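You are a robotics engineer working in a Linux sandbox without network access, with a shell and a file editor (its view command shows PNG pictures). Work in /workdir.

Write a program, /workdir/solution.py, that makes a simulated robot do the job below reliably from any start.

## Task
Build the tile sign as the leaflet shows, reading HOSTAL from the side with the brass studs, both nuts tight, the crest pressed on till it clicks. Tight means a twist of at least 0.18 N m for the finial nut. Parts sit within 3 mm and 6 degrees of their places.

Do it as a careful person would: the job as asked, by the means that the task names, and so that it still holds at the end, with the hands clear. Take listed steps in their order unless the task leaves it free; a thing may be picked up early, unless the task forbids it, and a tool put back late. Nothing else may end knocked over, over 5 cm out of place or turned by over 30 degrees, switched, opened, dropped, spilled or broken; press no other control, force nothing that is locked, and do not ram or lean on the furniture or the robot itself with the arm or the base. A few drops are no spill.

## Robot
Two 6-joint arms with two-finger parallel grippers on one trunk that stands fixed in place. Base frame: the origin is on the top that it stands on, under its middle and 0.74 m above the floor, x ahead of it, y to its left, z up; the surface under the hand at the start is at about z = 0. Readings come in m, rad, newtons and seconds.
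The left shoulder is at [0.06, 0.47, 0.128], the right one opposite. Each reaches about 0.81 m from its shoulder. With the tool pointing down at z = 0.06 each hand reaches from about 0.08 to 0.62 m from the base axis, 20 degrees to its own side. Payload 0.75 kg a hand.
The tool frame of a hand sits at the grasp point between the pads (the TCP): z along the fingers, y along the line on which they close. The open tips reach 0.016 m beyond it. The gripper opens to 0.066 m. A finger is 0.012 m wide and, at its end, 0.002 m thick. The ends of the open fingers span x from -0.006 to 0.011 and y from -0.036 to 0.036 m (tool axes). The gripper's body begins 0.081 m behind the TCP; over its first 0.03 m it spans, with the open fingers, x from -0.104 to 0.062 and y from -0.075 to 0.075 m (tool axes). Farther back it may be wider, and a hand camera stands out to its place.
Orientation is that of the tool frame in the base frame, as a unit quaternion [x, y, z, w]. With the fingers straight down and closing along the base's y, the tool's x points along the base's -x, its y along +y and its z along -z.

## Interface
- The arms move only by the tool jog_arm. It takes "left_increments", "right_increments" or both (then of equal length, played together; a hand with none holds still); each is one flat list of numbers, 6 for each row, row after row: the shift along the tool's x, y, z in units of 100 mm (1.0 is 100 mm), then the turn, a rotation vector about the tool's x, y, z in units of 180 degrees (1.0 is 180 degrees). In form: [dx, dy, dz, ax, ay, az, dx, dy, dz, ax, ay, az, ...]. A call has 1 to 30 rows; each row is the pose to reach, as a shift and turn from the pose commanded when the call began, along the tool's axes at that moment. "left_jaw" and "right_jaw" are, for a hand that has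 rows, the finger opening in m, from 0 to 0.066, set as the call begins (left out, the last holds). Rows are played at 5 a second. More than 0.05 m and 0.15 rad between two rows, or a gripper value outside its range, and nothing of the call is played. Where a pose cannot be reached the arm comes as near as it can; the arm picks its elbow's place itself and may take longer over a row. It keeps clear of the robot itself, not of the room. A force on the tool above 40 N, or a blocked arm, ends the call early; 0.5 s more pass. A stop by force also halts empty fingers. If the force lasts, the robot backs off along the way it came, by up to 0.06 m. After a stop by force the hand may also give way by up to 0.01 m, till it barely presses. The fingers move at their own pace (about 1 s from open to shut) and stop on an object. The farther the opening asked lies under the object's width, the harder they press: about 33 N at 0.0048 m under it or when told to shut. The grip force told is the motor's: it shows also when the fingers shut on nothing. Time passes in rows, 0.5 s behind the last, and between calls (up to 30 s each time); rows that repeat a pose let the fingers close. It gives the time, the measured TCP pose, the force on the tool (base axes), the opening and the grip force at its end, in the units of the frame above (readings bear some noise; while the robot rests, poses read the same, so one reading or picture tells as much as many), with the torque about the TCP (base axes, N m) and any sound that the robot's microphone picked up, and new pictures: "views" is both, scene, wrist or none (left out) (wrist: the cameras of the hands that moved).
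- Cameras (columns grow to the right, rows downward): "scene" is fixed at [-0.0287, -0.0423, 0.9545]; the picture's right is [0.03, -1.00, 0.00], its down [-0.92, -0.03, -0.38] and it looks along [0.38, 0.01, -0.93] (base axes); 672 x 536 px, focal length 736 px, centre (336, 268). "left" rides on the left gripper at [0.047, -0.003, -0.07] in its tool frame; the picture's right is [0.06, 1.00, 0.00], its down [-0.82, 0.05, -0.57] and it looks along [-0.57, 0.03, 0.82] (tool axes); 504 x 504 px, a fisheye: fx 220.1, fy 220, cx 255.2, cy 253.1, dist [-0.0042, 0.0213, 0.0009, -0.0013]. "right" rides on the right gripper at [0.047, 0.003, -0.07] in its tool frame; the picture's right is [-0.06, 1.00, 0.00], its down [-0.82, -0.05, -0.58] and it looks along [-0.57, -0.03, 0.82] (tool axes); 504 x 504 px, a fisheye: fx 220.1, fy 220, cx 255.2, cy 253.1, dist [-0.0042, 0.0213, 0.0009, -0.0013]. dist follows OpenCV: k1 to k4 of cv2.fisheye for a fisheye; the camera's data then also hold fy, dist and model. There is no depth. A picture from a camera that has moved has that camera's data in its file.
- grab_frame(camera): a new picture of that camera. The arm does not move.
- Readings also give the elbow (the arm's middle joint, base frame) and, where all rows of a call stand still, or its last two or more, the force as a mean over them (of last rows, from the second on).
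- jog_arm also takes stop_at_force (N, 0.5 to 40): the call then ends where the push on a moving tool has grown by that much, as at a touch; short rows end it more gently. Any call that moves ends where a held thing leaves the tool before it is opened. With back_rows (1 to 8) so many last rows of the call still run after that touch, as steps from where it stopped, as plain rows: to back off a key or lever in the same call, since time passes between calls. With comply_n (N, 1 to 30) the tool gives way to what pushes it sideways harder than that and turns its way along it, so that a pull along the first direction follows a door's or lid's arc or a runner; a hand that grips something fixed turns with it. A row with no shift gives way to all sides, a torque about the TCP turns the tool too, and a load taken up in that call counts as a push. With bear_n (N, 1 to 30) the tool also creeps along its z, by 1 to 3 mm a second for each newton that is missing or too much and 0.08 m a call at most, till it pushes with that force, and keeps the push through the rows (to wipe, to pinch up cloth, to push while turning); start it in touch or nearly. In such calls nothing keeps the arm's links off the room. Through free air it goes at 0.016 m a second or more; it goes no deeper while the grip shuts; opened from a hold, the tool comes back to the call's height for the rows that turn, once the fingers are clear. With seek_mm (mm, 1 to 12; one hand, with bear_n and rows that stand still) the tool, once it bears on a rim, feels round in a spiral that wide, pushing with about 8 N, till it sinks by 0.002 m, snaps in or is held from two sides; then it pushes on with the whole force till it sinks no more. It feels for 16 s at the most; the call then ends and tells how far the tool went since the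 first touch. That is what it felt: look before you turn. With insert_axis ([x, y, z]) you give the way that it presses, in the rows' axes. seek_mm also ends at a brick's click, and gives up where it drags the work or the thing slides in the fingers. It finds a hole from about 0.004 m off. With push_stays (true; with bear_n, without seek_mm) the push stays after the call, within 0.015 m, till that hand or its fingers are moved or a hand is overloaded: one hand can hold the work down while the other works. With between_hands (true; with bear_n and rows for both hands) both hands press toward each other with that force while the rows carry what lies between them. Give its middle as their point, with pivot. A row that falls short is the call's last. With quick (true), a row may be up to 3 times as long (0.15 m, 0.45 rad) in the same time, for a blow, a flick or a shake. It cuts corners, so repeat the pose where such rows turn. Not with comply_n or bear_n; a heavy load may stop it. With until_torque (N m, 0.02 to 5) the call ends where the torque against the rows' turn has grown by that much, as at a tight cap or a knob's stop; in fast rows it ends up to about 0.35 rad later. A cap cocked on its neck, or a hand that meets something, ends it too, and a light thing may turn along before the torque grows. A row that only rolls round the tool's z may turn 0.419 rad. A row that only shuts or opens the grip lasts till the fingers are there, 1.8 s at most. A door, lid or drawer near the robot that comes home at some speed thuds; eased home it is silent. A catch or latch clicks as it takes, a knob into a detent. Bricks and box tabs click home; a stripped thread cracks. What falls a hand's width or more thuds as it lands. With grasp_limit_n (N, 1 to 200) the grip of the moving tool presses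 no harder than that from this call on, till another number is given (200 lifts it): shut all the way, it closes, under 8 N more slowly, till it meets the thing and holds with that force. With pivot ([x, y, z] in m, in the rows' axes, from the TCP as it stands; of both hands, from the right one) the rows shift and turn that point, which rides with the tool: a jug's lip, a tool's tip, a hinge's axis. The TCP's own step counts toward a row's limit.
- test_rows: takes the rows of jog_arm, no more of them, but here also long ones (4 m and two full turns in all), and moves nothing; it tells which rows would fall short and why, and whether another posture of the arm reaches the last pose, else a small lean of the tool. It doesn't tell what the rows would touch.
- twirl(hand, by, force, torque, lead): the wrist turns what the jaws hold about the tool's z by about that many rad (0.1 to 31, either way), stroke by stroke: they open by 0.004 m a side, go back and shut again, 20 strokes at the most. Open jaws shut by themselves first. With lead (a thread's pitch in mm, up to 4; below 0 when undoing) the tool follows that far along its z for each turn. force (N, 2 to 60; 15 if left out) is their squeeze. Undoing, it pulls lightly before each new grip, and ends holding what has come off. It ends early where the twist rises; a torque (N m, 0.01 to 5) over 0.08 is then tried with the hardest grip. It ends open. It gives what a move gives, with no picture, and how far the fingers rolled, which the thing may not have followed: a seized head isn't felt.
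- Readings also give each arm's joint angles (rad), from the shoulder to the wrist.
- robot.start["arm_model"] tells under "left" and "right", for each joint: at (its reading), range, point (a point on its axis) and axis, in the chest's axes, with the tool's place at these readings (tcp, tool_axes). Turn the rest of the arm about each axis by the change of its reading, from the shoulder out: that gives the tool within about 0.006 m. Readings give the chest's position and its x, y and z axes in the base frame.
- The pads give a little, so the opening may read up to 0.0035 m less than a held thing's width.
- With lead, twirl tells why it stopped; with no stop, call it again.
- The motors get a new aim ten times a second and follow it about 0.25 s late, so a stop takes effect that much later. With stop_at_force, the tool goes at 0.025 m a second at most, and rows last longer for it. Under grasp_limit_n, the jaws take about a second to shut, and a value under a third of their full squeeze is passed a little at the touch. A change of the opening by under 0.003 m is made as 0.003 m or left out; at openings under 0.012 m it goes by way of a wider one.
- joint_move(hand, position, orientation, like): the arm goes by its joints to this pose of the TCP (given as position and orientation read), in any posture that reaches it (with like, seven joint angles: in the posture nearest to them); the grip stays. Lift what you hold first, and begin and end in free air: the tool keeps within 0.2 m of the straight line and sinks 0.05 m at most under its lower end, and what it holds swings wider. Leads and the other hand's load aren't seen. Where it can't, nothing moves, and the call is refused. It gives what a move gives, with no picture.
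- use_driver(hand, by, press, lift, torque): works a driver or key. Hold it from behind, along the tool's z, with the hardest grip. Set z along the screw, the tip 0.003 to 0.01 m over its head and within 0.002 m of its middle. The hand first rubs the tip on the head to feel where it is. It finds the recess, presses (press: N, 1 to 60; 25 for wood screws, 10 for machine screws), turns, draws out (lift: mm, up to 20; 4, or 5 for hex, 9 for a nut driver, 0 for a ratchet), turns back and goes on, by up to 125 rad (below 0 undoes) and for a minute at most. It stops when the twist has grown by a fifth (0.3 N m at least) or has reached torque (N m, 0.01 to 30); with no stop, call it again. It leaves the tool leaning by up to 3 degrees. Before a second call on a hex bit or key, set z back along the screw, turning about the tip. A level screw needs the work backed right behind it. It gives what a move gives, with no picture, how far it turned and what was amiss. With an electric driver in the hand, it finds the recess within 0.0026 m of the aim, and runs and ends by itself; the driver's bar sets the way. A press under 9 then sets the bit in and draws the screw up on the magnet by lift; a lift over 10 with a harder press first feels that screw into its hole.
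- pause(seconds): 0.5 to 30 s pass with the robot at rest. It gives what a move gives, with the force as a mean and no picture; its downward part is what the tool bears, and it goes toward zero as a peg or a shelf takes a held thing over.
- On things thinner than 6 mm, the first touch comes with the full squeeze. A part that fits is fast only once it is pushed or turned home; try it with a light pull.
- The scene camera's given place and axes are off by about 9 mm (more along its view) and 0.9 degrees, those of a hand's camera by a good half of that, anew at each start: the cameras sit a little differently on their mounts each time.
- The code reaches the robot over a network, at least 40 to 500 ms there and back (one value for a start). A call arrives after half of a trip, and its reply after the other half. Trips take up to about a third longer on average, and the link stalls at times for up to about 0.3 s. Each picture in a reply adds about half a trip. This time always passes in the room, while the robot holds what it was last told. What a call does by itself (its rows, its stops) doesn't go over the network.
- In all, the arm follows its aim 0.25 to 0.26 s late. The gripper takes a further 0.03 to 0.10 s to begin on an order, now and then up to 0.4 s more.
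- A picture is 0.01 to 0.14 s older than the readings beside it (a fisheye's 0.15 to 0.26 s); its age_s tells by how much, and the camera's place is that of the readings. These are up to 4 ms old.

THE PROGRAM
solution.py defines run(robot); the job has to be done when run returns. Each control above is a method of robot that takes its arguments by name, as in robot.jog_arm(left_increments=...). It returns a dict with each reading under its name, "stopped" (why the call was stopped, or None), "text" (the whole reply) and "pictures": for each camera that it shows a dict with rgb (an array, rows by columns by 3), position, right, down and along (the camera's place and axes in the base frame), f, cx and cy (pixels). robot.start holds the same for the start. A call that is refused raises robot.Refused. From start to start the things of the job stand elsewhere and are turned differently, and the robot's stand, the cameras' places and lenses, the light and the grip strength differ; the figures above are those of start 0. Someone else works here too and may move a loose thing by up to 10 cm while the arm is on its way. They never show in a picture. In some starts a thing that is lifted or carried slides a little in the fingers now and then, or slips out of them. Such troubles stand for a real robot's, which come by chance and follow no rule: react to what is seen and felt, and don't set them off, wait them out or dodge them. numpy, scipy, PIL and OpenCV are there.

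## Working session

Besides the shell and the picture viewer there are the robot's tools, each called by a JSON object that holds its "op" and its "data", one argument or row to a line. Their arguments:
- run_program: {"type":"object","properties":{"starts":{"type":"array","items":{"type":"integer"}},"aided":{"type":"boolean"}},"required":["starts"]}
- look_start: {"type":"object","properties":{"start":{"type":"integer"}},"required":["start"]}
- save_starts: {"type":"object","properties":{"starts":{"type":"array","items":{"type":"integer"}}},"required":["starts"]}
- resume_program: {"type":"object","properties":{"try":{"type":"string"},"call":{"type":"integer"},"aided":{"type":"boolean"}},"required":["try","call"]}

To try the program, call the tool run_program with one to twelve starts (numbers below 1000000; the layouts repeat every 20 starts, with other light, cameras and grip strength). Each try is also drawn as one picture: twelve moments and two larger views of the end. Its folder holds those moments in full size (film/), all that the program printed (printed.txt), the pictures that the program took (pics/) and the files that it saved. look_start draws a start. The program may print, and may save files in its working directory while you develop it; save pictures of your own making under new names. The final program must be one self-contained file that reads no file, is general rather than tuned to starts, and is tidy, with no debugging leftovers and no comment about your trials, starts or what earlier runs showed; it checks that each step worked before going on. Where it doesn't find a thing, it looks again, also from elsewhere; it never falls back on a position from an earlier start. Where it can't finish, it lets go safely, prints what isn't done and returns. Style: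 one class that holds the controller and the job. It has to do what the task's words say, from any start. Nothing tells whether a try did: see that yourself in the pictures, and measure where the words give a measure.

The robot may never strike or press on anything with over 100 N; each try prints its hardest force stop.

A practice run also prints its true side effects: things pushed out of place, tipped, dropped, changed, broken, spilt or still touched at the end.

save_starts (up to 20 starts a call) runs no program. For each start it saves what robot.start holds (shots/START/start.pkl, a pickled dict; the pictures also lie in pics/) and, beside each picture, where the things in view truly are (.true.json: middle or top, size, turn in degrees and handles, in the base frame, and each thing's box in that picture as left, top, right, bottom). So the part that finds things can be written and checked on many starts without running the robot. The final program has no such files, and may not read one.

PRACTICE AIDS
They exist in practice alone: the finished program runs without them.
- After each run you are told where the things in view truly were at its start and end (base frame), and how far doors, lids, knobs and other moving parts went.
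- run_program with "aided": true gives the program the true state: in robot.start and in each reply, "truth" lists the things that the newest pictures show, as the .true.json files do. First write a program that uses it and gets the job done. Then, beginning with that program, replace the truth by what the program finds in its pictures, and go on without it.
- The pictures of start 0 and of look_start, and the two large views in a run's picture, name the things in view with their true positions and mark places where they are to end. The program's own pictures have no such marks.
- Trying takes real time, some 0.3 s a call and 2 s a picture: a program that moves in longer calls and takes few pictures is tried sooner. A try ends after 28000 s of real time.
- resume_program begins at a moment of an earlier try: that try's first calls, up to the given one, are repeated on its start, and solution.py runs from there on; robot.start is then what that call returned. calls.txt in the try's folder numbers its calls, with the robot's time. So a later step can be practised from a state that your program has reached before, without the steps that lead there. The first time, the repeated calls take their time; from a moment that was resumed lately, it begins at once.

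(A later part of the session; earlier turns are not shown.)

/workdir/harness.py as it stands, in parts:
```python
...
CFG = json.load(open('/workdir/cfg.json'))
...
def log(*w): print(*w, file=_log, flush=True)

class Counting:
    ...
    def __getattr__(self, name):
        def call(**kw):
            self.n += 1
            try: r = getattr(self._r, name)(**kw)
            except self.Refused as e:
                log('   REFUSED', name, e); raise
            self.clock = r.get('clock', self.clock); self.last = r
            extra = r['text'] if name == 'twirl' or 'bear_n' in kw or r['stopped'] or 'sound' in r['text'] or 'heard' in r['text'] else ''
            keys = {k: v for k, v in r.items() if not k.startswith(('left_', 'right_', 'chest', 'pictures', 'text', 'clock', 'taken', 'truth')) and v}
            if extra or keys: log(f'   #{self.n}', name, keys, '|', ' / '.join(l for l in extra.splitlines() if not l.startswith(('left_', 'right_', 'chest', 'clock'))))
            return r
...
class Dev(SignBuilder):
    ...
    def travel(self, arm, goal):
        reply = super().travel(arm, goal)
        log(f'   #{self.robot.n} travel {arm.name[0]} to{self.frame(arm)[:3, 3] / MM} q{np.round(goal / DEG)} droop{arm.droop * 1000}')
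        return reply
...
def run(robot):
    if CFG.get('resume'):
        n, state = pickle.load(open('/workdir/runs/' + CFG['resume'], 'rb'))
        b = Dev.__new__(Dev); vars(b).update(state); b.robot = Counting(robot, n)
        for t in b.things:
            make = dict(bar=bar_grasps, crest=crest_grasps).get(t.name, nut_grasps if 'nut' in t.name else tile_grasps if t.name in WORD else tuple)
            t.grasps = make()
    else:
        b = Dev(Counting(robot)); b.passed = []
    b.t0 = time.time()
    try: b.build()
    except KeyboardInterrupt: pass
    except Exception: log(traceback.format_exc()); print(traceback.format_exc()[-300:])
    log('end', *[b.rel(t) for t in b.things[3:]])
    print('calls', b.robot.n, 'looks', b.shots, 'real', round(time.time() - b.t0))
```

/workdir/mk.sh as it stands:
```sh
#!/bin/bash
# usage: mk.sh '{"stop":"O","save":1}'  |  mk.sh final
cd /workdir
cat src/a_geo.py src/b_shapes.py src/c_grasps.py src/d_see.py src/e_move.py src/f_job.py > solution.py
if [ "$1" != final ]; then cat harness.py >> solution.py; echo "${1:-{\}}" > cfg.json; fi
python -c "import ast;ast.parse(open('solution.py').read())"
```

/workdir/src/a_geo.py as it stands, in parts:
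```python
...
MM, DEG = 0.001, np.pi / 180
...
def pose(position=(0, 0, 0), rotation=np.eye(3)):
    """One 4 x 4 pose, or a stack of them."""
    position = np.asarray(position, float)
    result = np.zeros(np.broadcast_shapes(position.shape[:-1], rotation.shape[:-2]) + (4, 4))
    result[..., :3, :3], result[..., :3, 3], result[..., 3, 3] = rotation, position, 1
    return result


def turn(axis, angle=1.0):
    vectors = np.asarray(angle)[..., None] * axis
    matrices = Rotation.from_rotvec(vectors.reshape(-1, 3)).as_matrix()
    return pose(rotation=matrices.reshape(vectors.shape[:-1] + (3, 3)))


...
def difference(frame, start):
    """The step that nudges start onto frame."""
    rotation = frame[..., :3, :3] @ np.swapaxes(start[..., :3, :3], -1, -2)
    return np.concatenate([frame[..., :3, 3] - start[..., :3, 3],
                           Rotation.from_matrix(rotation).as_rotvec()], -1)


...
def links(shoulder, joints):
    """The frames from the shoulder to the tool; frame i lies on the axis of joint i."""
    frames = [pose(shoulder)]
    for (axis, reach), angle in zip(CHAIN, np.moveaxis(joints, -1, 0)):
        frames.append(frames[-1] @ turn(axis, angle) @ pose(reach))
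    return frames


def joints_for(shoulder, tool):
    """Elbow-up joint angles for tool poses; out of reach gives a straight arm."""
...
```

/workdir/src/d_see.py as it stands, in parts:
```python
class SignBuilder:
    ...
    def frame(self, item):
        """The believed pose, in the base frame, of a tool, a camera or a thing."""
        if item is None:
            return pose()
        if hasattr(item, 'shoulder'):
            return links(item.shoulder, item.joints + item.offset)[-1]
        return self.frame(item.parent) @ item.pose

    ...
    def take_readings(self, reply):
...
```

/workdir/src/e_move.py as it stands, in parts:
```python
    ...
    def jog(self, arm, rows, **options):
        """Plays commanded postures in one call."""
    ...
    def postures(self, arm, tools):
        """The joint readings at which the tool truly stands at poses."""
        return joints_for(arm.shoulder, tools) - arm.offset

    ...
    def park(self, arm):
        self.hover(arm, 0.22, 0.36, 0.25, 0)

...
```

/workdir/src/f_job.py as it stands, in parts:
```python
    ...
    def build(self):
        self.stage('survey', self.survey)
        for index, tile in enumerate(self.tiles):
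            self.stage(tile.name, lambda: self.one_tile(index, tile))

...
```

```bash
cd /workdir; sed -n '/== H/,$p' runs/010_start0/log.txt | cut -c1-190
```

```text
== H at call 26 clock 38.7 real 34
  plan H l:start:0 l:goal:0
   #27 jog_arm {"left joints allow a turn about the tool's z of": [3.665, -2.269]} | 
   #27 jaws l 26.0 -> 26.0 0.0N
   #28 jog_arm {"left joints allow a turn about the tool's z of": [1.92, -4.014]} | 
   #28 travel l to[348.1 323.5 135.9] q[-26.  -4. 112.  -1.  69.  61.] droop[ 0.8 14.9 11.7 -3.6  6.7  1.9]
   #29 look13 l stand:85/284 H:95/66 O:59/17
   #30 jog_arm {"left joints allow a turn about the tool's z of": [1.92, -4.014]} | 
   #30 reach l by[ -1.7  -0.9 -29.5] err[ 3.9 -1.   1.8][-0.1 -0.6 -0.2] q[  1.2   3.3 -10.4   2.6  -3.1   3. ] F[0.4 0.2 1.3]
   #31 jog_arm {"left joints allow a turn about the tool's z of": [1.92, -4.014]} | 
   #31 reach l by[-3.9  1.  -1.8] err[-1.1 -1.1  2.3][-0.3 -0.4  0.3] q[ -3.8 -10.4   3.8  -1.2  -2.6  -8.9] F[ 2.3 -0.9 -0.6]
   #32 look14 l stand:90/260 H:72/43 O:53/17
   #33 jog_arm {"left joints allow a turn about the tool's z of": [1.92, -4.014]} | 
   #33 reach l by[  1.3   0.7 -24.2] err[ 0.6  0.8 -2. ][ 0.1  0.1 -0.4] q[ 2.6  5.2  1.1  1.  -3.9  9.2] F[-0.6 -0.6  0.8]
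   #34 jog_arm {"left joints allow a turn about the tool's z of": [1.92, -4.014]} | 
   #34 reach l by[-0.6 -0.8 -4. ] err[-0.1  0.3  0.4][0.2 0.  0.2] q[-1.1 -0.4 -1.2  3.5  3.2 -6.9] F[-0.2 -0.2  1.1]
   #35 jog_arm {"left joints allow a turn about the tool's z of": [1.92, -4.014]} | 
   #35 jaws l 0.0 -> 6.8 32.8N
   #36 jog_arm {"left joints allow a turn about the tool's z of": [1.92, -4.014]} | 
   #36 reach l by[ 0.  0. 40.] err[-3.9  1.9 -3.3][0.3 0.5 0. ] q[-0.6 -2.6 15.   0.5 -1.7 -0.8] F[-0.1  0.5 -1.9]
   #37 jog_arm {"left joints allow a turn about the tool's z of": [2.269, -3.665]} | 
   #37 travel l to[345.8 124.3 183.6] q[-50.  18.  73.  -1.  87.  37.] droop[-1.5 22.   7.7 -2.7 11.6  2.1]
   #38 look15 l stand:89/141 H:76/51 H@[ -3.8 140.1 102.2][ 0.9  0.9 -0.1]
   #39 jog_arm {"right joints allow a turn about the tool's z of": [2.094, -3.84]} | 
   #39 travel r to[426.8 -26.3 178.7] q[37. 32. 66. 50. 67. 52.] droop[-2.2 10.7 27.4 -4.9 -1.8 -5.1]
   #40 look16 r stand:88/373 H:91/54 T:29/17 H@[ -3.2 139.8 102.7][0.6 0.8 0. ]
   #41 jog_arm {"left joints allow a turn about the tool's z of": [2.269, -3.665]} | 
   #41 reach l by[ 1.9  1.  -3.2] err[ 2.6 -1.5  1.6][-0.4 -0.7 -0.1] q[-0.1  0.5 -6.1  5.  -7.5  1.1] F[ 2.1 -3.2  0.4]
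   #42 jog_arm {"left joints allow a turn about the tool's z of": [2.269, -3.665]} | 
   #42 reach l by[-2.6  1.5 -1.6] err[-1.3  1.2 -0.4][-0.2  0.   0.1] q[ 0.4 -7.7 13.  -2.2 -7.1 -0.7] F[ 0.7 -1.9 -0.4]
   #43 look17 l stand:85/136 H:80/49 H@[ -2.1 141.2  98.8][ 0.   0.1 -0. ]
   #44 look18 r stand:86/405 H:74/68 T:22/18 H@[ -2.  141.3  98.9][0.  0.2 0.1]
   #45 jog_arm {"left joints allow a turn about the tool's z of": [2.269, -3.665]} | 
   #45 reach l by[ 1.6 -1.3 -4.4] err[-0.  -0.   0.4][0.  0.3 0.1] q[ 1.9  2.7 -5.3 -4.5  6.5  0. ] F[-0.5  0.5 -0.1]
   #46 look19 l stand:89/150 H:85/47 H@[ -0.2 140.   94.8][0.  0.2 0.2]
   #47 look20 r stand:87/391 H:79/66 T:18/17 H@[ -0.3 140.1  95. ][0.  0.2 0.1]
   #48 jog_arm {"left joints allow a turn about the tool's z of": [2.269, -3.665]} | 
   #48 reach l by[-0.2 -0.  -2. ] err[ 1.8 -0.3 -0.1][ 0.  -0.4  0.1] q[ 0.1  1.7 -2.1  6.  -4.3 -1.4] F[ 3.1 -3.5  0.5]
   #49 jog_arm {"left joints allow a turn about the tool's z of": [2.269, -3.665]} | 
   #49 reach l by[-1.8  0.3  0.1] err[-0.7  0.1 -0.2][ 0.1  0.3 -0. ] q[ 0.4  1.3 -1.3 -3.1  4.4  1. ] F[ 2.5 -3.4 -0.1]
   #50 jog_arm {"left joints allow a turn about the tool's z of": [2.269, -3.665]} | 
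   #50 reach l by[ 0.7 -0.1  0.2] err[0.5 0.3 0.5][-0.1 -0.2 -0. ] q[ 0.6 -2.   1.5  1.8 -2.6  0.9] F[ 0.9 -0.3 -1.2]
   #51 jog_arm {"left joints allow a turn about the tool's z of": [2.269, -3.665]} | 
   #51 reach l by[-0.5 -0.3 -0.5] err[-1.3  0.3 -0.7][0.3 0.4 0.1] q[-1.2  2.3 -0.9 -1.4  7.1 -3.6] F[-1.3  2.9 -1.2]
   #52 jog_arm {"left joints allow a turn about the tool's z of": [2.269, -3.665]} | 
   #52 reach l by[ 1.3 -0.3  0.7] err[ 0.8 -0.7 -0.8][ 0.  -0.3 -0.1] q[-1.4  1.7  0.2  3.8 -4.8  0.2] F[ 0.4 -1.2 -2.1]
   #53 jog_arm {"left joints allow a turn about the tool's z of": [2.269, -3.665]} | 
   #53 reach l by[-0.8  0.7  0.8] err[-0.1 -0.7  0.6][-0.2 -0.  -0.1] q[-0.1 -1.  -0.4 -2.2 -2.2  2. ] F[ 1.8 -3.1 -1.5]
   #54 jog_arm {"left joints allow a turn about the tool's z of": [2.269, -3.665]} | 
   #54 reach l by[  0.1   0.7 -10.1] err[ 0.8 -0.5  0.8][-0.2  0.1 -0.1] q[ 1.8  1.8 -5.3 -2.6  2.   4.5] F[ 0.6 -1.8  0.1]
   #55 look21 l stand:91/147 H:78/49 H@[  0.3 139.4  84.1][-0.2  0.1 -0.1]
   #56 look22 r stand:87/372 H:76/66 T:33/21 H@[  0.2 139.5  84.3][-0.2  0.1 -0.1]
   #57 jog_arm {"left joints allow a turn about the tool's z of": [2.269, -3.665]} | 
   #57 reach l by[ -0.6   0.3 -70.3] err[ 0.8 -0.7  2. ][-0.3 -0.   0.2] q[ 1.5 -1.3 -4.9 -2.6  1.9 -1.9] F[0.3 0.  1.2]
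   #58 look23 l stand:81/178 H:38/21 H@[  0.6 139.   15.8][-0.3  0.1  0.2]
   #59 look24 r stand:86/359 H:62/21 H@[  0.5 139.1  15.8][-0.3  0.1  0.2]
   #60 jog_arm {"left joints allow a turn about the tool's z of": [2.269, -3.665]} | 
   #60 jaws l 24.8 -> 24.9 0.0N
   #61 jog_arm {"left joints allow a turn about the tool's z of": [2.269, -3.665]} | 
   #61 reach l by[ 0.5  0.1 55. ] err[-1.   2.2 -2. ][0.6 0.1 0.1] q[-1.3 -1.2  8.7  6.   1.  -3.7] F[-0.1 -0.7 -1.4]
   #62 look25 l stand:86/352 H:91/67 O:47/30
== O at call 62 clock 110.3 real 73
  plan O r:start:30 r:goal:30
   #63 jog_arm {"left joints allow a turn about the tool's z of": [3.665, -2.269]} | 
   #63 travel l to[218.5 360.3 255.4] q[-34. -31. 115.  -1.  94. -37.] droop[-2.3  3.5  7.9  3.8  4.4 -3.3]
   #64 jog_arm {"right joints allow a turn about the tool's z of": [2.094, -3.84]} | 
   #64 jaws r 26.0 -> 26.0 0.1N
   #65 jog_arm {"right joints allow a turn about the tool's z of": [4.538, -1.396]} | 
   #66 jog_arm {"right joints allow a turn about the tool's z of": [4.538, -1.396]} | 
   #66 travel r to[ 405.1 -295.4  131.2] q[ 13.   4. 110.  31.  62. -93.] droop[-1.9 17.8 10.  -3.3  0.  -9.6]
   #67 look26 r leafl:51/135 stand:88/162 O:80/87 A:48/29
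   #68 jog_arm {"right joints allow a turn about the tool's z of": [4.712, -1.396]} | 
   #68 reach r by[ -5.8  15.  -25.4] err[ 2.1 -0.   2.3][-0.1 -0.1 -0.6] q[ 0.6 -1.9 -6.9 -5.1 -0.4 15.7] F[ 0.2 -0.6  0.5]
   #69 look27 r leafl:50/120 stand:96/158 H:59/17 O:77/96 A:52/25
   #70 jog_arm {"right joints allow a turn about the tool's z of": [4.712, -1.396]} | 
   #70 reach r by[ -2.   11.2 -21. ] err[0.2 0.5 1. ][-0.  -0.1 -0. ] q[ 1.7 -1.7 -1.8 -1.5  0.4  3.5] F[0.6 0.2 1.5]
   #71 jog_arm {"right joints allow a turn about the tool's z of": [4.712, -1.396]} | 
   #71 reach r by[-0.2  2.5 -6.2] err[-0.8 -0.6  0. ][ 0.1 -0.  -0. ] q[-1.4 -2.8  4.3  2.  -0.8 -2.8] F[0.3 0.  1.3]
   #72 jog_arm {"right joints allow a turn about the tool's z of": [4.712, -1.396]} | 
   #72 jaws r 0.0 -> 7.0 33.1N
   #73 jog_arm {"right joints allow a turn about the tool's z of": [4.538, -1.396]} | 
   #73 reach r by[ 0.  0. 40.] err[-2.9 -0.3 -4.8][-0.3  0.7  0.3] q[ 1.5  5.9  8.3 -0.6  0.4 -3.7] F[ 1.4  0.3 -2.4]
   #74 jog_arm {"right joints allow a turn about the tool's z of": [3.665, -2.443]} | 
   #74 travel r to[345.6  69.9 177.8] q[ 58.  37.  47.  15.  68. -35.] droop[ 1.7 16.3 29.3 -4.8 -6.  -2.6]
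   #75 look28 r leafl:42/96 stand:85/172 O:94/72 T:44/16 O@[-4.7 81.2 96.2][-1.6  0.5  0.6]
   #76 jog_arm {"left joints allow a turn about the tool's z of": [2.793, -3.316]} | 
   #77 jog_arm {"left joints allow a turn about the tool's z of": [2.443, -3.665]} | 
   #77 travel l to[260.7 118.6  94.2] q[-78.   2. 139. 105.  37.  35.] droop[ 3.6  8.3  5.6 -1.7 -9.3 11.8]
   #78 look29 l stand:88/714 O:92/110 O@[-4.1 82.  95.1][-1.6  0.6  0.9]
   #79 jog_arm {"right joints allow a turn about the tool's z of": [3.665, -2.269]} | 
   #79 reach r by[  3.1  -0.  -14.1] err[1.3 1.5 0. ][0.3 0.4 0.1] q[ -3.3   9.5 -15.    9.2   6.1  -3.2] F[3.5 5.5 0.5]
   #80 jog_arm {"right joints allow a turn about the tool's z of": [3.665, -2.269]} | 
   #80 reach r by[-1.3 -1.5 -0. ] err[2.4 0.2 0.2][-0.2 -0.4 -0.4] q[  0.2   4.1  -8.9 -11.7   0.6   8.7] F[ 2.9  5.5 -0.4]
   #81 jog_arm {"right joints allow a turn about the tool's z of": [3.665, -2.269]} | 
   #81 reach r by[-2.4 -0.2 -0.2] err[0.  0.9 0.1][0.1 0.  0.1] q[ 0.3  3.  -5.2  1.4  1.3 -0.4] F[3.8 5.1 0.4]
   #82 look30 l stand:87/724 O:93/126 O@[ 0.  84.5 80.8][ 0.2  0.  -0.1]
   #83 look31 r leafl:47/81 stand:93/154 O:91/70 O@[-0.8 85.1 81.3][0.3 0.2 0.3]
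   #84 jog_arm {"right joints allow a turn about the tool's z of": [3.665, -2.269]} | 
   #84 reach r by[ 0.5 -0.8 -5.3] err[-0.5 -0.4  1.5][ 0.1 -0.1  0.3] q[-0.1 -3.4  1.3  1.5  1.7 -5.1] F[3.6 4.6 0. ]
   #85 jog_arm {"right joints allow a turn about the tool's z of": [3.665, -2.269]} | 
   #85 reach r by[ 0.5  0.4 -1.5] err[-0.2 -0.1  1.2][ 0.2  0.1 -0.3] q[ 0.1 -4.7  5.8  1.4 -5.3  3.9] F[0.4 0.3 0.8]
   #86 jog_arm {"right joints allow a turn about the tool's z of": [3.665, -2.269]} | 
   #86 reach r by[ 0.2  0.1 -1.2] err[-0.9 -2.3 -2.8][-0.7  0.2  0.2] q[-0.3 -1.   7.2 -3.1  6.2 -1.6] F[-3.1 -5.  -0.7]
   #87 jog_arm {"right joints allow a turn about the tool's z of": [3.665, -2.269]} | 
   #87 reach r by[0.9 2.3 2.8] err[-0.   1.4  1.2][0.1 0.  0.1] q[  0.5   4.8 -11.6   1.9   5.4  -0.4] F[-3.2 -5.5 -2. ]
   #88 jog_arm {"right joints allow a turn about the tool's z of": [3.665, -2.269]} | 
   #88 reach r by[ 0.  -1.4 -1.2] err[-0.9  0.9 -1.3][ 0.3  0.1 -0.2] q[  1.3  -2.7  11.    4.6 -13.1   0.7] F[ 2.3  4.1 -0.2]
   #89 jog_arm {"right joints allow a turn about the tool's z of": [3.665, -2.269]} | 
   #89 reach r by[ 0.9 -0.9  1.3] err[-1.3 -2.  -0.7][-0.6 -0.  -0. ] q[ 2.  -4.3  6.3 -8.2  5.8  5.4] F[-3.2 -5.  -2.3]
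   #90 look32 l stand:89/732 O:90/128 O@[-0.5 80.8 75.1][-0.6 -0.  -0.2]
   #91 look33 r leafl:48/79 stand:93/157 O:90/68 O@[-0.8 81.2 75.3][-0.5  0.   0. ]
   #92 jog_arm {"right joints allow a turn about the tool's z of": [3.665, -2.269]} | 
   #92 reach r by[ 0.7  2.1 -0.8] err[0.7 0.8 2.4][ 0.3 -0.   0.1] q[-1.4  1.3 -8.3  4.   2.9 -2.8] F[-2.8 -4.2 -0.4]
   #93 jog_arm {"right joints allow a turn about the tool's z of": [3.665, -2.269]} | 
   #93 reach r by[-0.7 -0.8 -2.4] err[ 1.  -0.3 -1.9][-0.3 -0.3  0. ] q[ 0.1  2.7 -0.  -6.  -1.1 -0.6] F[ 0.   2.6 -1.8]
   #94 jog_arm {"right joints allow a turn about the tool's z of": [3.665, -2.269]} | 
   #94 reach r by[-1.   0.3  1.9] err[ 0.2  1.1 -0.2][ 0.1 -0.   0. ] q[ 0.3  3.3 -4.3  1.5 -1.2 -0.4] F[ 3.3  4.6 -0.4]
   #95 jog_arm {"right joints allow a turn about the tool's z of": [3.665, -2.269]} | 
   #95 reach r by[-0.2 -1.1  0.2] err[-0.1  1.2  0.2][ 0.3  0.2 -0. ] q[-0.4  2.  -2.   6.2 -3.  -1.2] F[ 4.   4.4 -0.8]
   #96 jog_arm {"right joints allow a turn about the tool's z of": [3.665, -2.269]} | 
   #96 reach r by[ 0.1 -1.2 -0.2] err[-0.2 -1.2 -0.7][-0.2 -0.   0.1] q[-0.4 -2.9  6.3 -1.  -0.3 -2.4] F[ 2.3  4.1 -0.2]
   #97 jog_arm {"right joints allow a turn about the tool's z of": [3.665, -2.269]} | 
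   #97 reach r by[0.2 1.2 0.7] err[-0.9 -0.7 -0.2][-0.1  0.2  0.1] q[-0.3 -2.   3.9  3.2  2.  -1.3] F[-1.5 -2.  -1. ]
   #98 jog_arm {"right joints allow a turn about the tool's z of": [3.665, -2.269]} | 
   #98 reach r by[ 0.9  0.7 -9.3] err[1.3 1.5 7. ][ 0.6 -0.4 -0.3] q[  0.3  -2.7 -15.2  -3.1   4.2   8. ] F[ 0.5 -1.1  4.4]
   #99 look34 l stand:89/748 O:90/125 O@[ 1.5 85.8 71.8][ 0.6 -0.3 -0.4]
   #100 look35 r leafl:45/78 stand:94/175 O:92/63 O@[ 1.  86.1 71.9][ 0.6 -0.1 -0.4]
   #101 jog_arm {"right joints allow a turn about the tool's z of": [3.665, -2.269]} | 
   #101 reach r by[ -1.   -1.4 -57.9] err[ 1.1  3.9 31.3][ 2.6 -0.9 -0.6] q[  0.2 -37.5 -23.1   4.4  10.3  16.4] F[ -5.9 -12.2  15.7]
   #102 look36 l stand:86/732 O:28/88 O@[ 2.2 90.6 44.5][ 2.6 -0.8 -0.6]
   #103 look37 r leafl:54/67 stand:81/206 O:49/51 O@[ 2.  91.3 45.1][ 2.7 -1.  -0.3]
   #104 jog_arm {"right joints allow a turn about the tool's z of": [3.665, -2.269]} | 
   #104 jaws r 25.0 -> 25.1 0.0N
   #105 jog_arm {"right joints allow a turn about the tool's z of": [3.665, -2.269]} | 
   #105 reach r by[ -0.1 -28.6  47. ] err[0.7 1.6 5.3][ 0.7 -0.3 -0.2] q[ 0.5 -4.8 -5.5  1.2 -3.9  2.3] F[2.7 4.2 0.5]
   #106 look38 r leafl:59/70 stand:80/276 O:52/79
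end bar@[-110.3   -0.2    8.8][ 0.1 -0.6  0.1] H@[  1.1 139.6  14.6][-0.  -0.3 -0.2] O@[ 1.4 90.2 45.4][ 4.3 -2.4 -0.2] S@[   0.7 -341.5   -1.6][-0.4 -0.8  0.3] T@[-50.3 255.3  -1.6][-0.  -0
```

```bash
cd /workdir; python - <<'E'
s=open('harness.py').read()
s=s.replace("""'clock', 'taken', 'truth')) and v}""","""'clock', 'taken', 'truth', 'left joints', 'right joints')) and v}""")
s=s.replace("    try: b.build()\n","    try: exec(open('/workdir/' + CFG['probe']).read(), {**globals(), 'b': b}) if CFG.get('probe') else b.build()\n")
open('harness.py','w').write(s)
E
cat > probe1.py <<'E'
out={}
rng=np.random.default_rng(1)
b.park(b.arms[0]); b.park(b.arms[1])
for name,arm,tool in (('L',b.arms[0],pose((.35,.13,.2))@turn(Y,np.pi)@turn(Z,1.57)),('R',b.arms[1],pose((.35,.07,.2))@turn(X,.5)@turn(Y,np.pi)@turn(Z,1.57))):
    b.travel(arm,b.postures(arm,tool)); q0=arm.aim.copy()
    def rec(mode,r): out.setdefault(name+mode,[]).append(np.r_[arm.aim,arm.joints,arm.signs*np.delete(r[arm.name+'_joint angles'],2)])
    for mode in ('jog','move','dither','slow'):
        c=np.zeros(6)
        for k in range(45):
            c=.75*c+rng.normal(size=6)*np.array([6,14,10,5,5,6])/1000
            q=q0+c
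            if mode=='jog': r=b.jog(arm,np.array([q,q]))
            elif mode=='slow': r=b.jog(arm,np.vstack([np.linspace(arm.aim,q,7)[1:],q,q]))
            elif mode=='dither':
                amp=np.array([8,22,14,5,5,8])/1000
                r=b.jog(arm,np.array([q+amp*a for a in (1,1,-.8,-.8,.6,.6,-.4,-.4,.2,.2,0,0)]))
            else:
                T=links(arm.shoulder,q)[-1]; arm.aim=q
                r=b.take_readings(b.robot.joint_move(hand=arm.name,position=T[:3,3].tolist(),orientation=Rotation.from_matrix(T[:3,:3]).as_quat().tolist()))
            rec(mode,r)
            if k%15==0: rec(mode+'pause',r); rec(mode+'pause',b.take_readings(b.robot.pause(seconds=2)))
    b.park(arm)
pickle.dump({k:np.array(v) for k,v in out.items()},open('data.pkl','wb'))
E
./mk.sh '{"probe":"probe1.py"}'
```

```text
(no output)
```

{"op": "run_program", "data": {
  "starts": [0,21]
}}

```text
start 0: the program ran to its end; ended at 809 s after 392 calls; force stops 0; side effects: none; picture: runs/011_start0/film.png
truly, at the start (base frame, m): sign stand middle [0.356, -0.013, 0.067], turned -90.0 degrees; blue letter tile middle [0.355, 0.327, 0.05], turned -90.0 degrees; yellow letter tile middle [0.407, -0.268, 0.05], turned -90.0 degrees; green letter tile middle [0.357, -0.353, 0.05], turned -90.0 degrees; orange letter tile middle [0.305, 0.242, 0.05], turned -90.0 degrees; red letter tile middle [0.405, 0.242, 0.05], turned -90.0 degrees; purple letter tile middle [0.307, -0.268, 0.05], turned -90.0 degrees; top bar middle [0.246, -0.014, 0.032], turned -90.0 degrees; finial nut middle [0.479, -0.019, 0.027], turned 121.0 degrees; finial nut middle [0.253, -0.342, 0.027], turned 8.0 degrees; flower crest middle [0.452, 0.073, 0.022], turned -149.0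 degrees; beige work board middle [0.351, -0.013, 0.013], turned -90.0 degrees; tile sign leaflet middle [0.642, -0.049, 0.133], turned -88.0 degrees
truly, at the end (base frame, m): sign stand middle [0.356, -0.013, 0.067], turned -90.0 degrees; blue letter tile middle [0.355, 0.327, 0.05], turned -90.0 degrees; yellow letter tile middle [0.407, -0.268, 0.05], turned -90.0 degrees; green letter tile middle [0.357, -0.353, 0.05], turned -90.0 degrees; orange letter tile middle [0.305, 0.242, 0.05], turned -90.0 degrees; red letter tile middle [0.405, 0.242, 0.05], turned -90.0 degrees; purple letter tile middle [0.307, -0.268, 0.05], turned -90.0 degrees; top bar middle [0.246, -0.014, 0.032], turned -90.0 degrees; finial nut middle [0.479, -0.019, 0.027], turned 121.0 degrees; finial nut middle [0.253, -0.342, 0.027], turned 8.0 degrees; flower crest middle [0.452, 0.073, 0.022], turned -149.0 degrees; beige work board middle [0.351, -0.013, 0.013], turned -90.0 degrees
calls 392 looks 0 real 236

start 21: the program ran to its end; ended at 768 s after 392 calls; force stops 0; side effects: none; picture: runs/011_start21/film.png
truly, at the start (base frame, m): sign stand middle [0.366, -0.089, 0.067], turned -89.0 degrees; blue letter tile middle [0.362, 0.251, 0.05], turned -89.0 degrees; yellow letter tile middle [0.419, -0.344, 0.05], turned -89.0 degrees; green letter tile middle [0.37, -0.429, 0.05], turned -89.0 degrees; orange letter tile middle [0.313, 0.165, 0.05], turned -89.0 degrees; red letter tile middle [0.413, 0.166, 0.05], turned -89.0 degrees; purple letter tile middle [0.319, -0.345, 0.05], turned -89.0 degrees; top bar middle [0.256, -0.09, 0.032], turned -89.0 degrees; finial nut middle [0.314, 0.286, 0.027], turned 119.0 degrees; finial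 nut middle [0.451, -0.049, 0.027], turned -59.0 degrees; flower crest middle [0.481, -0.369, 0.022], turned 172.0 degrees; beige work board middle [0.361, -0.089, 0.013], turned -89.0 degrees; tile sign leaflet middle [0.64, -0.1, 0.133], turned -90.0 degrees
truly, at the end (base frame, m): sign stand middle [0.366, -0.089, 0.067], turned -89.0 degrees; blue letter tile middle [0.362, 0.251, 0.05], turned -89.0 degrees; yellow letter tile middle [0.419, -0.344, 0.05], turned -89.0 degrees; green letter tile middle [0.37, -0.429, 0.05], turned -89.0 degrees; orange letter tile middle [0.313, 0.165, 0.05], turned -89.0 degrees; red letter tile middle [0.413, 0.166, 0.05], turned -89.0 degrees; purple letter tile middle [0.319, -0.345, 0.05], turned -89.0 degrees; top bar middle [0.256, -0.09, 0.032], turned -89.0 degrees; finial nut middle [0.314, 0.286, 0.027], turned 119.0 degrees; finial nut middle [0.451, -0.049, 0.027], turned -59.0 degrees; flower crest middle [0.481, -0.369, 0.022], turned 172.0 degrees; beige work board middle [0.361, -0.089, 0.013], turned -89.0 degrees
calls 392 looks 0 real 221
```

```bash
cd /workdir; cat > t15.py <<'E'
import pickle,numpy as np,cv2
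np.set_printoptions(suppress=True,precision=1,linewidth=170)
def play(c,q,b,f):
    return np.clip(q[:-1],c[1:]+b-f,c[1:]+b+f)-q[1:]
for s in (0,21):
    D=pickle.load(open(f'runs/011_start{s}/data.pkl','rb'))
    for k,v in D.items():
        v=v*1000
        if 'pause' in k:
            continue
        row=''
        for j in range(6):
            c,q=v[:,j],v[:,6+j]
            e,b,f=min((np.sqrt(np.mean(play(c,q,b,f)**2)),b,f) for b in np.arange(-10,40,.5) for f in np.arange(0,20,.5))
            row+=f' | {b:5.1f} f{f:4.1f} e{e:3.1f}'
        print(f'{s:2d} {k:8s}',row)
    print(np.abs(np.vstack([(v[1::2]-v[::2])[:,6:12]*1000 for k,v in D.items() if 'pause' in k])).max(0))
    v=D['Ljog']; print((v[:,6:12]-v[:,12:]).std(0)*1000)
E
python t15.py
```

```text
 0 Ljog      |   0.5 f 5.0 e1.2 |  18.5 f12.5 e2.2 |  13.0 f 7.0 e3.4 |   0.5 f 1.5 e1.9 |  -1.5 f 0.5 e3.3 |   0.5 f 6.0 e2.2
 0 Lmove     |  -0.5 f 6.0 e0.6 |  18.5 f11.5 e1.3 |  11.0 f 8.0 e1.7 |   1.5 f 1.5 e1.9 |  -1.0 f 1.0 e2.5 |   0.5 f 5.5 e1.5
 0 Ldither   |   0.5 f 0.0 e1.5 |  18.5 f 0.5 e3.1 |  10.5 f 0.0 e4.5 |   0.5 f 0.5 e1.7 |  -0.5 f 0.0 e3.1 |   1.5 f 0.0 e2.4
 0 Lslow     |   1.5 f 4.5 e1.1 |  19.0 f11.0 e2.0 |  10.5 f 5.5 e2.9 |   0.0 f 2.0 e2.5 |  -2.0 f 1.5 e3.3 |   1.0 f 4.5 e3.0
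 0 Rjog      |   1.0 f 6.0 e0.8 |  24.5 f14.0 e3.0 |   9.0 f 2.0 e6.5 |  -3.5 f 2.0 e2.1 |   2.0 f 2.0 e6.2 |   0.5 f 7.0 e2.4
 0 Rmove     |   0.0 f 6.0 e1.0 |  23.0 f15.5 e2.9 |  11.0 f 5.5 e5.9 |  -3.0 f 2.5 e2.4 |   1.0 f 0.5 e5.2 |  -1.0 f 5.0 e2.2
 0 Rdither   |   0.5 f 0.0 e1.5 |  24.0 f 1.0 e5.7 |  10.0 f 0.5 e7.1 |  -2.5 f 0.5 e1.6 |   4.5 f 1.5 e4.8 |   0.0 f 1.0 e2.6
 0 Rslow     |   0.5 f 5.5 e0.7 |  25.5 f15.5 e3.3 |   2.5 f 0.5 e7.2 |  -4.5 f 2.0 e2.4 |   6.5 f 0.5 e6.1 |   1.0 f 4.5 e2.4
[1.4 4.9 9.  2.1 4.3 2.9]
[0.6 1.1 1.5 0.9 1.5 0.9]
21 Ljog      |   1.0 f 5.0 e1.2 |  18.0 f12.5 e1.5 |   9.0 f 8.5 e2.2 |   0.5 f 2.0 e1.9 |   0.5 f 0.5 e3.2 |   1.0 f 4.5 e2.0
21 Lmove     |   0.0 f 5.5 e0.8 |  19.0 f10.5 e1.4 |  10.0 f 7.0 e2.3 |   0.5 f 1.0 e2.0 |   1.0 f 1.0 e3.1 |   0.5 f 5.5 e1.7
21 Ldither   |   0.5 f 0.0 e1.6 |  18.5 f 0.5 e3.1 |   9.0 f 0.0 e3.4 |   0.5 f 0.0 e1.3 |   1.5 f 1.0 e3.3 |   0.0 f 0.0 e2.6
21 Lslow     |   1.0 f 5.0 e1.2 |  19.5 f11.0 e1.9 |  10.5 f 4.5 e2.6 |   0.5 f 1.5 e2.1 |   0.0 f 0.0 e3.4 |   0.0 f 4.0 e2.7
21 Rjog      |  -1.0 f 7.0 e0.8 |  24.0 f12.0 e2.6 |  10.5 f 5.5 e6.8 |  -2.0 f 2.0 e2.5 |   2.5 f 2.0 e5.5 |  -1.5 f 7.0 e2.2
21 Rmove     |   0.0 f 6.5 e0.7 |  23.5 f13.5 e2.4 |  10.5 f 4.5 e5.9 |  -3.0 f 1.5 e2.3 |   0.5 f 2.5 e4.9 |   0.0 f 4.5 e2.8
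21 Rdither   |   0.5 f 0.0 e1.5 |  23.5 f 0.0 e4.3 |  10.5 f 0.0 e7.7 |  -3.5 f 0.0 e1.4 |   3.0 f 1.0 e5.1 |  -0.5 f 0.0 e2.1
21 Rslow     |  -0.5 f 6.5 e0.9 |  22.5 f14.5 e2.3 |  11.0 f 1.5 e4.8 |  -2.5 f 2.0 e2.4 |  -0.5 f 0.0 e5.5 |  -0.5 f 3.5 e2.2
[ 1.6  7.9 12.2  2.8 11.6  3.6]
[0.8 0.8 1.2 0.9 1.1 1.2]
```

```bash
cd /workdir; cat > t16.py <<'E'
exec(open('src/a_geo.py').read())
import pickle
np.set_printoptions(suppress=True,precision=1,linewidth=170)
D=pickle.load(open(f'runs/011_start0/data.pkl','rb'))
for k,v in D.items():
    if 'pause' in k and k[0]=='R': print(k,(v[1::2]-v[::2])[:,6:12]*1000)
sh=np.array([.06,-.47,.128])
for k in ('Rdither','Ldither','Rjog'):
    v=D[k]; e=(v[:,6:12]-v[:,:6])*1000
    print(k,v[0,:6]); print(np.corrcoef(e.T)); 
    d=difference(links(sh,v[:,6:12])[-1],links(sh,v[:,:6])[-1])*1000; print(d.std(0))
v=D['Rdither']; print(np.c_[(v[:14,:6]-v[:,:6].mean(0)),(v[:14,6:12]-v[:14,:6])]*1000)
E
python t16.py
```

```text
Rjogpause [[ 0.1 -1.1  1.1 -0.4 -1.9 -0.1]
 [-0.3  0.3  0.4 -0.4 -1.   2.4]
 [-0.4  3.  -4.9  0.5  4.3 -1. ]]
Rmovepause [[ 0.  -2.1 -0.2 -0.9 -1.7  0.1]
 [ 1.  -2.1 -3.  -1.9 -1.1  1.7]
 [ 0.1 -3.3  4.7  1.7 -3.2 -2.1]]
Rditherpause [[ 0.3  0.2 -0.3 -0.1  0.1  0.3]
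 [ 0.  -0.7  2.1 -0.  -1.8  1.1]
 [ 0.1 -1.2  1.2 -0.4 -2.  -0.1]]
Rslowpause [[-0.4 -0.8  1.2 -0.2 -2.2 -0.8]
 [ 0.2 -2.2  3.3 -0.4 -3.1 -0.4]
 [-0.5 -0.3  0.2  0.2  0.2 -0.5]]
Rdither [1.  0.7 0.7 0.3 1.3 2.6]
[[ 1.   0.2 -0.  -0.1 -0.1  0.6]
 [ 0.2  1.  -0.4 -0.3  0.1  0.5]
 [-0.  -0.4  1.   0.2 -0.6 -0.3]
 [-0.1 -0.3  0.2  1.  -0.2 -0.6]
 [-0.1  0.1 -0.6 -0.2  1.   0. ]
 [ 0.6  0.5 -0.3 -0.6  0.   1. ]]
[1.  1.1 3.3 5.1 3.4 2.4]
Ldither [-0.9  0.3  1.2  0.   1.6  0.7]
[[ 1.   0.1 -0.1 -0.  -0.   0.4]
 [ 0.1  1.  -0.7 -0.3  0.2  0.1]
 [-0.1 -0.7  1.   0.3 -0.5 -0.2]
 [-0.  -0.3  0.3  1.  -0.3 -0.3]
 [-0.   0.2 -0.5 -0.3  1.   0.1]
 [ 0.4  0.1 -0.2 -0.3  0.1  1. ]]
[0.9 0.9 1.  2.6 2.6 2.2]
Rjog [1.  0.7 0.7 0.3 1.3 2.5]
[[ 1.  -0.   0.2  0.  -0.3 -0.2]
 [-0.   1.  -0.5  0.1  0.2  0.2]
 [ 0.2 -0.5  1.   0.  -0.7 -0.2]
 [ 0.   0.1  0.   1.  -0.1 -0.4]
 [-0.3  0.2 -0.7 -0.1  1.  -0. ]
 [-0.2  0.2 -0.2 -0.4 -0.   1. ]]
[2.5 1.7 5.8 8.6 6.4 6.8]
[[ -3.6   0.3   9.   -6.5   4.7  -3.   -2.6  21.3   2.4  -5.3   9.8   0.7]
 [  1.4  -7.2  16.5  -0.8  -2.9   8.1  -3.7  19.6  14.3  -2.6   3.4  -4.5]
 [ -0.6  -0.1   7.7   1.1   3.2  -1.   -1.4  20.6  18.3  -2.5  -0.9  -2.7]
 [-10.2  -6.3  -6.7  -3.2   1.4  -3.4  -0.4  24.3  13.1  -3.3   2.5   0.5]
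 [  0.2 -18.8  -0.9  -5.1   7.5  10.4   0.7  33.6   1.1  -1.3   7.5   1. ]
 [  2.1   9.5  -5.4 -12.   -1.1  -3.9   1.6  19.1  23.5  -1.3  -0.8  -1.1]
 [ -4.    3.9   8.   -5.7   1.1  -7.7  -1.6  25.9   3.1  -5.2   6.1   1. ]
 [ -7.2   3.5   8.   -3.2   2.3  -8.7   0.8  30.6   8.9  -5.2   0.    6.3]
 [-16.8 -12.9  -1.7   5.9  -0.8  -4.7   2.5  21.6  15.7  -1.4   4.7   0.7]
 [ -3.7  -4.9  -4.6   2.7  -6.1  -4.    1.9  18.6  20.   -0.8   0.1  -1.4]
 [  4.2   4.4   4.8   5.4   5.   -9.   -0.2  20.   16.   -1.7   2.   -2.7]
 [  4.2  13.3  16.7  -8.3   0.8 -10.2   1.   28.   15.7  -1.8   1.5  -1. ]
 [ -2.9  22.   15.3  -8.4  -8.  -17.9   1.2  26.6  -0.9  -1.    4.4   0.3]
 [ -7.9  23.   -0.2 -16.9 -13.6 -19.2  -0.4  28.4   3.2  -0.6   2.5   1.6]]
```

```bash
cd /workdir; cat > probe1.py <<'E'
rng=np.random.default_rng(1)
b.park(b.arms[1]); arm=b.arms[0]
np.set_printoptions(precision=1)
b.travel(arm,b.postures(arm,pose((.35,.13,.2))@turn(Y,np.pi)@turn(Z,1.57)))
def series(name,rows,n,**kw):
    out=[]
    for k in range(n):
        T=links(arm.shoulder,arm.aim)[-1]
        q=joints_for(arm.shoulder,pose(np.array(rows(k),float)*MM)@T)
        r=b.jog(arm,q,**kw)
        out.append(difference(b.frame(arm),links(arm.shoulder,arm.aim)[-1])*1000)
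    out=np.array(out); log(name,'std',out[3:].std(0),'step',np.diff(out[3:],axis=0).std(0)/1.414); log(out[:,[0,1,3,4]].T)
series('zero',lambda k:[(0,0,0)]*2,12)
series('0.05',lambda k:[(0,0,-.05)]*2,14)
series('0.3',lambda k:[(0,0,-.3)]*2,18)
series('1',lambda k:[(0,0,-1)]*2,18)
series('3',lambda k:[(0,0,-3)]*2,14)
series('up',lambda k:[(0,0,30)]*2,3)
series('3slow',lambda k:[(0,0,-z) for z in (.5,1,1.5,2,2.5,3,3,3)],14)
series('up',lambda k:[(0,0,30)]*2,2)
series('3force',lambda k:[(0,0,-z) for z in (1,2,3,3)],14,stop_at_force=30)
E
./mk.sh '{"probe":"probe1.py"}'
```

```text
(no output)
```

{"op": "run_program", "data": {
  "starts": [0]
}}

```text
start 0: the program ran to its end; ended at 167 s after 113 calls; force stops 0; side effects: none; picture: runs/012_start0/film.png
truly, at the start (base frame, m): sign stand middle [0.356, -0.013, 0.067], turned -90.0 degrees; blue letter tile middle [0.355, 0.327, 0.05], turned -90.0 degrees; yellow letter tile middle [0.407, -0.268, 0.05], turned -90.0 degrees; green letter tile middle [0.357, -0.353, 0.05], turned -90.0 degrees; orange letter tile middle [0.305, 0.242, 0.05], turned -90.0 degrees; red letter tile middle [0.405, 0.242, 0.05], turned -90.0 degrees; purple letter tile middle [0.307, -0.268, 0.05], turned -90.0 degrees; top bar middle [0.246, -0.014, 0.032], turned -90.0 degrees; finial nut middle [0.479, -0.019, 0.027], turned 121.0 degrees; finial nut middle [0.253, -0.342, 0.027], turned 8.0 degrees; flower crest middle [0.452, 0.073, 0.022], turned -149.0 degrees; beige work board middle [0.351, -0.013, 0.013], turned -90.0 degrees; tile sign leaflet middle [0.642, -0.049, 0.133], turned -88.0 degrees
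truly, at the end (base frame, m): sign stand middle [0.356, -0.013, 0.067], turned -90.0 degrees; blue letter tile middle [0.355, 0.327, 0.05], turned -90.0 degrees; yellow letter tile middle [0.407, -0.268, 0.05], turned -90.0 degrees; green letter tile middle [0.357, -0.353, 0.05], turned -90.0 degrees; orange letter tile middle [0.305, 0.242, 0.05], turned -90.0 degrees; red letter tile middle [0.405, 0.242, 0.05], turned -90.0 degrees; purple letter tile middle [0.307, -0.268, 0.05], turned -90.0 degrees; top bar middle [0.246, -0.014, 0.032], turned -90.0 degrees; finial nut middle [0.479, -0.019, 0.027], turned 121.0 degrees; finial nut middle [0.253, -0.342, 0.027], turned 8.0 degrees; flower crest middle [0.452, 0.073, 0.022], turned -149.0 degrees; beige work board middle [0.351, -0.013, 0.013], turned -90.0 degrees; tile sign leaflet middle [0.642, -0.049, 0.133], turned -88.0 degrees
  ret = _var(a, axis=axis, dtype=dtype, out=out, ddof=ddof,
  arrmean = um.true_divide(arrmean, div, out=arrmean,
  ret = um.true_divide(
calls 113 looks 0 real 46
```

```bash
cd /workdir; cat runs/012_start0/log.txt
```

```text
   #2 travel r to[ 219.4 -361.2  249.7] q[ 34. -31. 115.  -0.  97.  34.] droop[-3.4  0.8  0.5  0.1  5.9 -1.4]
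   #4 travel l to[350.9 130.  192.4] q[-50.  18.  72.   0.  91.  40.] droop[ 1.1 12.7  6.4  0.9 -5.  -0.9]
zero std [0.  0.3 0.3 0.7 0.7 0. ] step [0.  0.1 0.  0.3 0.3 0. ]
[[-0.7 -0.7 -0.7 -0.8 -0.8 -0.8 -0.8 -0.8 -0.8 -0.8 -0.8 -0.8]
 [-1.3 -1.2 -1.2 -1.  -0.9 -0.8 -0.8 -0.5 -0.4 -0.4 -0.3 -0.3]
 [12.5 12.5 12.5 13.9 13.9 13.9 13.9 13.9 15.3 15.3 15.3 15.3]
 [10.4 10.4 10.4 11.8 11.8 11.8 11.8 11.8 13.2 13.2 13.2 13.2]]
0.05 std [0.  0.1 0.  0.6 0.6 1.3] step [0.  0.  0.  0.4 0.4 0.6]
[[-0.8 -0.7 -0.7 -0.7 -0.7 -0.7 -0.7 -0.7 -0.7 -0.7 -0.7 -0.7 -0.7 -0.6]
 [-0.3 -0.2 -0.6 -0.6 -0.5 -0.5 -0.5 -0.4 -0.4 -0.4 -0.4 -0.3 -0.2 -0.2]
 [15.3 15.3 15.3 15.3 16.7 16.7 16.7 16.7 16.7 16.7 16.7 16.8 16.8 18.2]
 [13.2 13.2 13.2 13.2 14.6 14.6 14.6 14.6 14.6 14.6 14.6 14.6 14.6 16. ]]
0.3 std [0.2 0.1 0.4 1.1 1.2 0. ] step [0.1 0.1 0.1 1.1 0.8 0. ]
[[-0.6 -0.6 -0.6 -0.5 -0.5 -0.5 -0.5 -0.5 -0.1 -0.1 -0.1 -0.2 -0.2 -0.  -0.  -0.   0.1 -0.1]
 [-0.2 -0.2 -0.2 -0.2 -0.2 -0.1 -0.1 -0.1 -0.4 -0.3 -0.2 -0.2 -0.1 -0.2 -0.2 -0.5 -0.5 -0.4]
 [18.2 18.2 18.2 16.8 18.2 18.2 18.2 18.2 15.3 16.8 16.8 15.3 18.2 18.2 18.2 18.2 15.3 16.8]
 [16.  16.  16.  14.6 16.  16.  16.  16.  13.2 14.6 14.6 13.2 13.2 13.2 13.2 13.2 13.2 14.6]]
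1 std [0.2 0.2 0.6 1.4 0.7 0. ] step [0.2 0.2 0.4 1.1 0.6 0. ]
[[-0.1 -0.   0.3  0.3 -0.  -0.1 -0.   0.3  0.2  0.4  0.5  0.3  0.1  0.3  0.5  0.2  0.3 -0.2]
 [-0.1 -0.3 -0.3 -0.6 -0.4 -0.3 -0.4 -0.6 -0.4 -0.5 -0.7 -0.7 -0.2 -0.4 -0.8 -0.5 -0.2  0.1]
 [16.8 15.3 16.8 16.8 16.8 16.8 16.8 13.9 16.8 13.9 13.9 13.9 15.3 13.9 12.5 13.9 15.3 15.3]
 [14.6 13.2 11.8 11.8 11.8 11.8 11.8 11.8 11.8 11.8 11.8 11.8 13.2 11.8 10.4 11.8 13.2 13.2]]
3 std [0.3 0.2 0.8 1.1 1.5 0.9] step [0.1 0.2 0.4 0.4 0.7 0.7]
[[-0.  -0.2 -0.4 -0.5 -0.6 -0.4 -0.2 -0.2 -0.2 -0.  -0.4 -0.6 -0.7 -1. ]
 [ 0.1  0.   0.6  0.5  0.4  0.4  0.5  0.2  0.5  0.   0.6  0.5  0.7  0.8]
 [13.9 15.3 15.3 13.9 13.9 12.5 11.1 11.1 11.1 11.1 11.1 11.1 11.1 11.1]
 [11.8 13.2 13.2 11.8 11.8 10.4  9.   9.   9.   9.   9.   9.   9.   6.1]]
up std [nan nan nan nan nan nan] step [nan nan nan nan nan nan]
[[-2.6 -1.5 -1. ]
 [ 3.3  1.9  1.6]
 [33.7 35.1 30.9]
 [28.8 30.2 26. ]]
3slow std [0.3 0.3 0.3 1.8 1.  0.7] step [0.3 0.2 0.3 2.  0.9 0.6]
[[ 0.3  1.2  1.3  1.1  0.9  1.2  0.9  1.   0.9  0.3  1.   0.5  0.4  0.1]
 [-0.1 -1.  -0.7 -0.8 -0.4 -0.6 -0.4 -0.8 -0.5 -0.3 -0.7 -0.3  0.2  0.1]
 [23.8 18.2 18.2 18.2 22.4 22.4 22.4 18.2 22.4 22.4 18.2 21.  21.  21. ]
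 [18.9 16.  16.  16.  17.5 17.5 17.5 16.  17.5 17.5 16.  16.1 18.9 18.9]]
up std [nan nan nan nan nan nan] step [nan nan nan nan nan nan]
[[-1.  -1.3]
 [ 1.9  2.2]
 [29.5 21. ]
 [24.5 18.9]]
3force std [0.1 0.3 1.3 2.3 2.1 1. ] step [0.1 0.3 0.8 1.8 1.1 1. ]
[[-0.   0.8  1.3  1.3  1.3  1.4  1.3  1.4  1.4  1.5  1.5  1.1  1.4  1.1]
 [ 0.6 -0.2 -0.7 -0.8 -0.5 -0.9 -1.  -1.1 -1.  -1.4 -1.4 -0.7 -1.3 -0.8]
 [19.6 13.9 13.9 13.9 18.2 18.2 19.6 19.6 19.6 19.6 21.  23.8 18.2 21. ]
 [14.6 11.8 11.8 11.8 13.2 13.2 14.6 14.6 14.6 14.6 16.  18.9 16.  18.9]]
end          
```

```bash
cd /workdir; cat > t16.py <<'E'
exec(open('src/a_geo.py').read())
import pickle
np.set_printoptions(suppress=True,precision=2,linewidth=170)
DD=[pickle.load(open(f'runs/011_start{s}/data.pkl','rb')) for s in (0,21)]
for side in 'LR':
  for modes in (('jog','slow'),('dither',),('move',)):
    A=[];B=[]
    for D in DD:
        for m in modes:
            v=D[side+m]*1000; c,q=v[:,:6],v[:,12:]; e=q-c; e=e-e.mean(0)
            want=c[1:]-(q[:-1]-(q-c).mean(0))   # pull on each joint
            f=np.array([5.5,12,8,1.5,1.5,5.5])
            A.append(np.c_[np.clip(want/f,-1,1),want/10,(c[1:]-c.mean(0))/10]); B.append(e[1:])
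    A=np.vstack(A);B=np.vstack(B)
    W=np.linalg.lstsq(A,B,rcond=None)[0]; print(side,modes,'res',(B-A@W).std(0)*np.sqrt(len(A)/(len(A)-18)),'raw',B.std(0))
    if modes[0]=='jog': print(W.T.round(1))
E
python t16.py
```

```text
L ('jog', 'slow') res [1.24 1.66 2.27 1.95 2.84 2.13] raw [4.32 9.42 4.98 2.44 3.22 4.55]
[[-4.1 -0.6 -0.1 -0.2 -0.5  0.1 -1.1  0.4  0.3  0.5  0.8 -0.2  0.1 -0.1 -0.  -0.   0.2 -0.1]
 [ 0.2 -9.1 -0.5 -0.1  0.2 -0.9  0.4 -1.6  0.1  0.1 -0.2  0.2 -0.1  0.1 -0.  -0.3  0.4  0.2]
 [ 0.5 -0.4 -5.6  0.2  0.3  0.7 -0.3  0.7 -0.5 -0.4  0.5  0.1  0.  -0.3 -0.1  0.6  0.5 -0.7]
 [-0.8  0.3 -0.2 -0.8  0.4  0.4  0.7 -0.1  0.1 -1.3 -0.6 -0.2  0.1 -0.3 -0.1 -0.3  0.  -0.2]
 [ 0.4  1.1 -1.1 -0.2  0.3 -0.7  0.9 -1.3  0.1 -0.3 -1.3 -0.2 -0.8  0.2  0.  -0.1 -0.9  0.4]
 [ 0.8  0.4 -0.  -0.5 -0.  -2.6 -0.1  0.1 -0.1  1.5  0.5 -2.6 -0.6 -0.3 -0.1 -0.  -0.3  0. ]]
L ('dither',) res [1.62 2.98 3.85 1.34 3.08 2.14] raw [1.61 3.02 3.96 1.35 3.09 2.4 ]
L ('move',) res [0.72 1.32 2.07 1.81 2.72 1.44] raw [4.1  8.79 6.1  2.23 2.91 4.19]
R ('jog', 'slow') res [0.98 2.8  5.9  2.12 5.15 1.99] raw [ 4.64 10.2   6.64  2.65  5.72  4.36]
[[ -5.3   0.2   0.3  -0.1   0.2  -0.   -0.7  -0.2  -0.2   0.   -0.3   0.    0.1   0.   -0.    0.3   0.    0.1]
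 [ -0.8 -10.6  -0.4   0.2  -0.9   1.    1.2  -1.3  -0.1  -0.3   1.1  -1.3  -0.2   0.    0.    0.3   0.1   0.2]
 [ -0.6   3.3  -0.5   0.3   1.8  -1.5  -0.5  -0.5  -1.   -0.3  -0.6   2.8   1.2  -0.1   0.5   0.5   0.1  -0.2]
 [  0.6  -0.7  -0.1  -0.5  -0.3  -0.3  -0.6   0.7   0.2  -1.4   0.5   0.5  -0.   -0.1  -0.1  -1.1   0.1  -0.1]
 [  1.7  -0.6  -1.2  -0.4  -0.5   1.3  -0.7  -1.   -0.4   0.3  -1.2  -1.9  -0.5   0.4  -0.8  -0.5  -0.4  -0.3]
 [  0.   -0.3  -0.3   0.1   0.2  -2.    0.6  -0.3   0.   -0.2  -0.4  -3.5  -0.2   0.2  -0.    0.4  -0.3   0.3]]
R ('dither',) res [1.55 4.7  6.78 1.67 4.74 2.31] raw [1.52 4.92 7.1  1.69 4.92 2.35]
R ('move',) res [1.15 2.43 4.39 2.08 4.36 2.44] raw [ 4.89 11.7   6.25  2.79  4.7   4.86]
```

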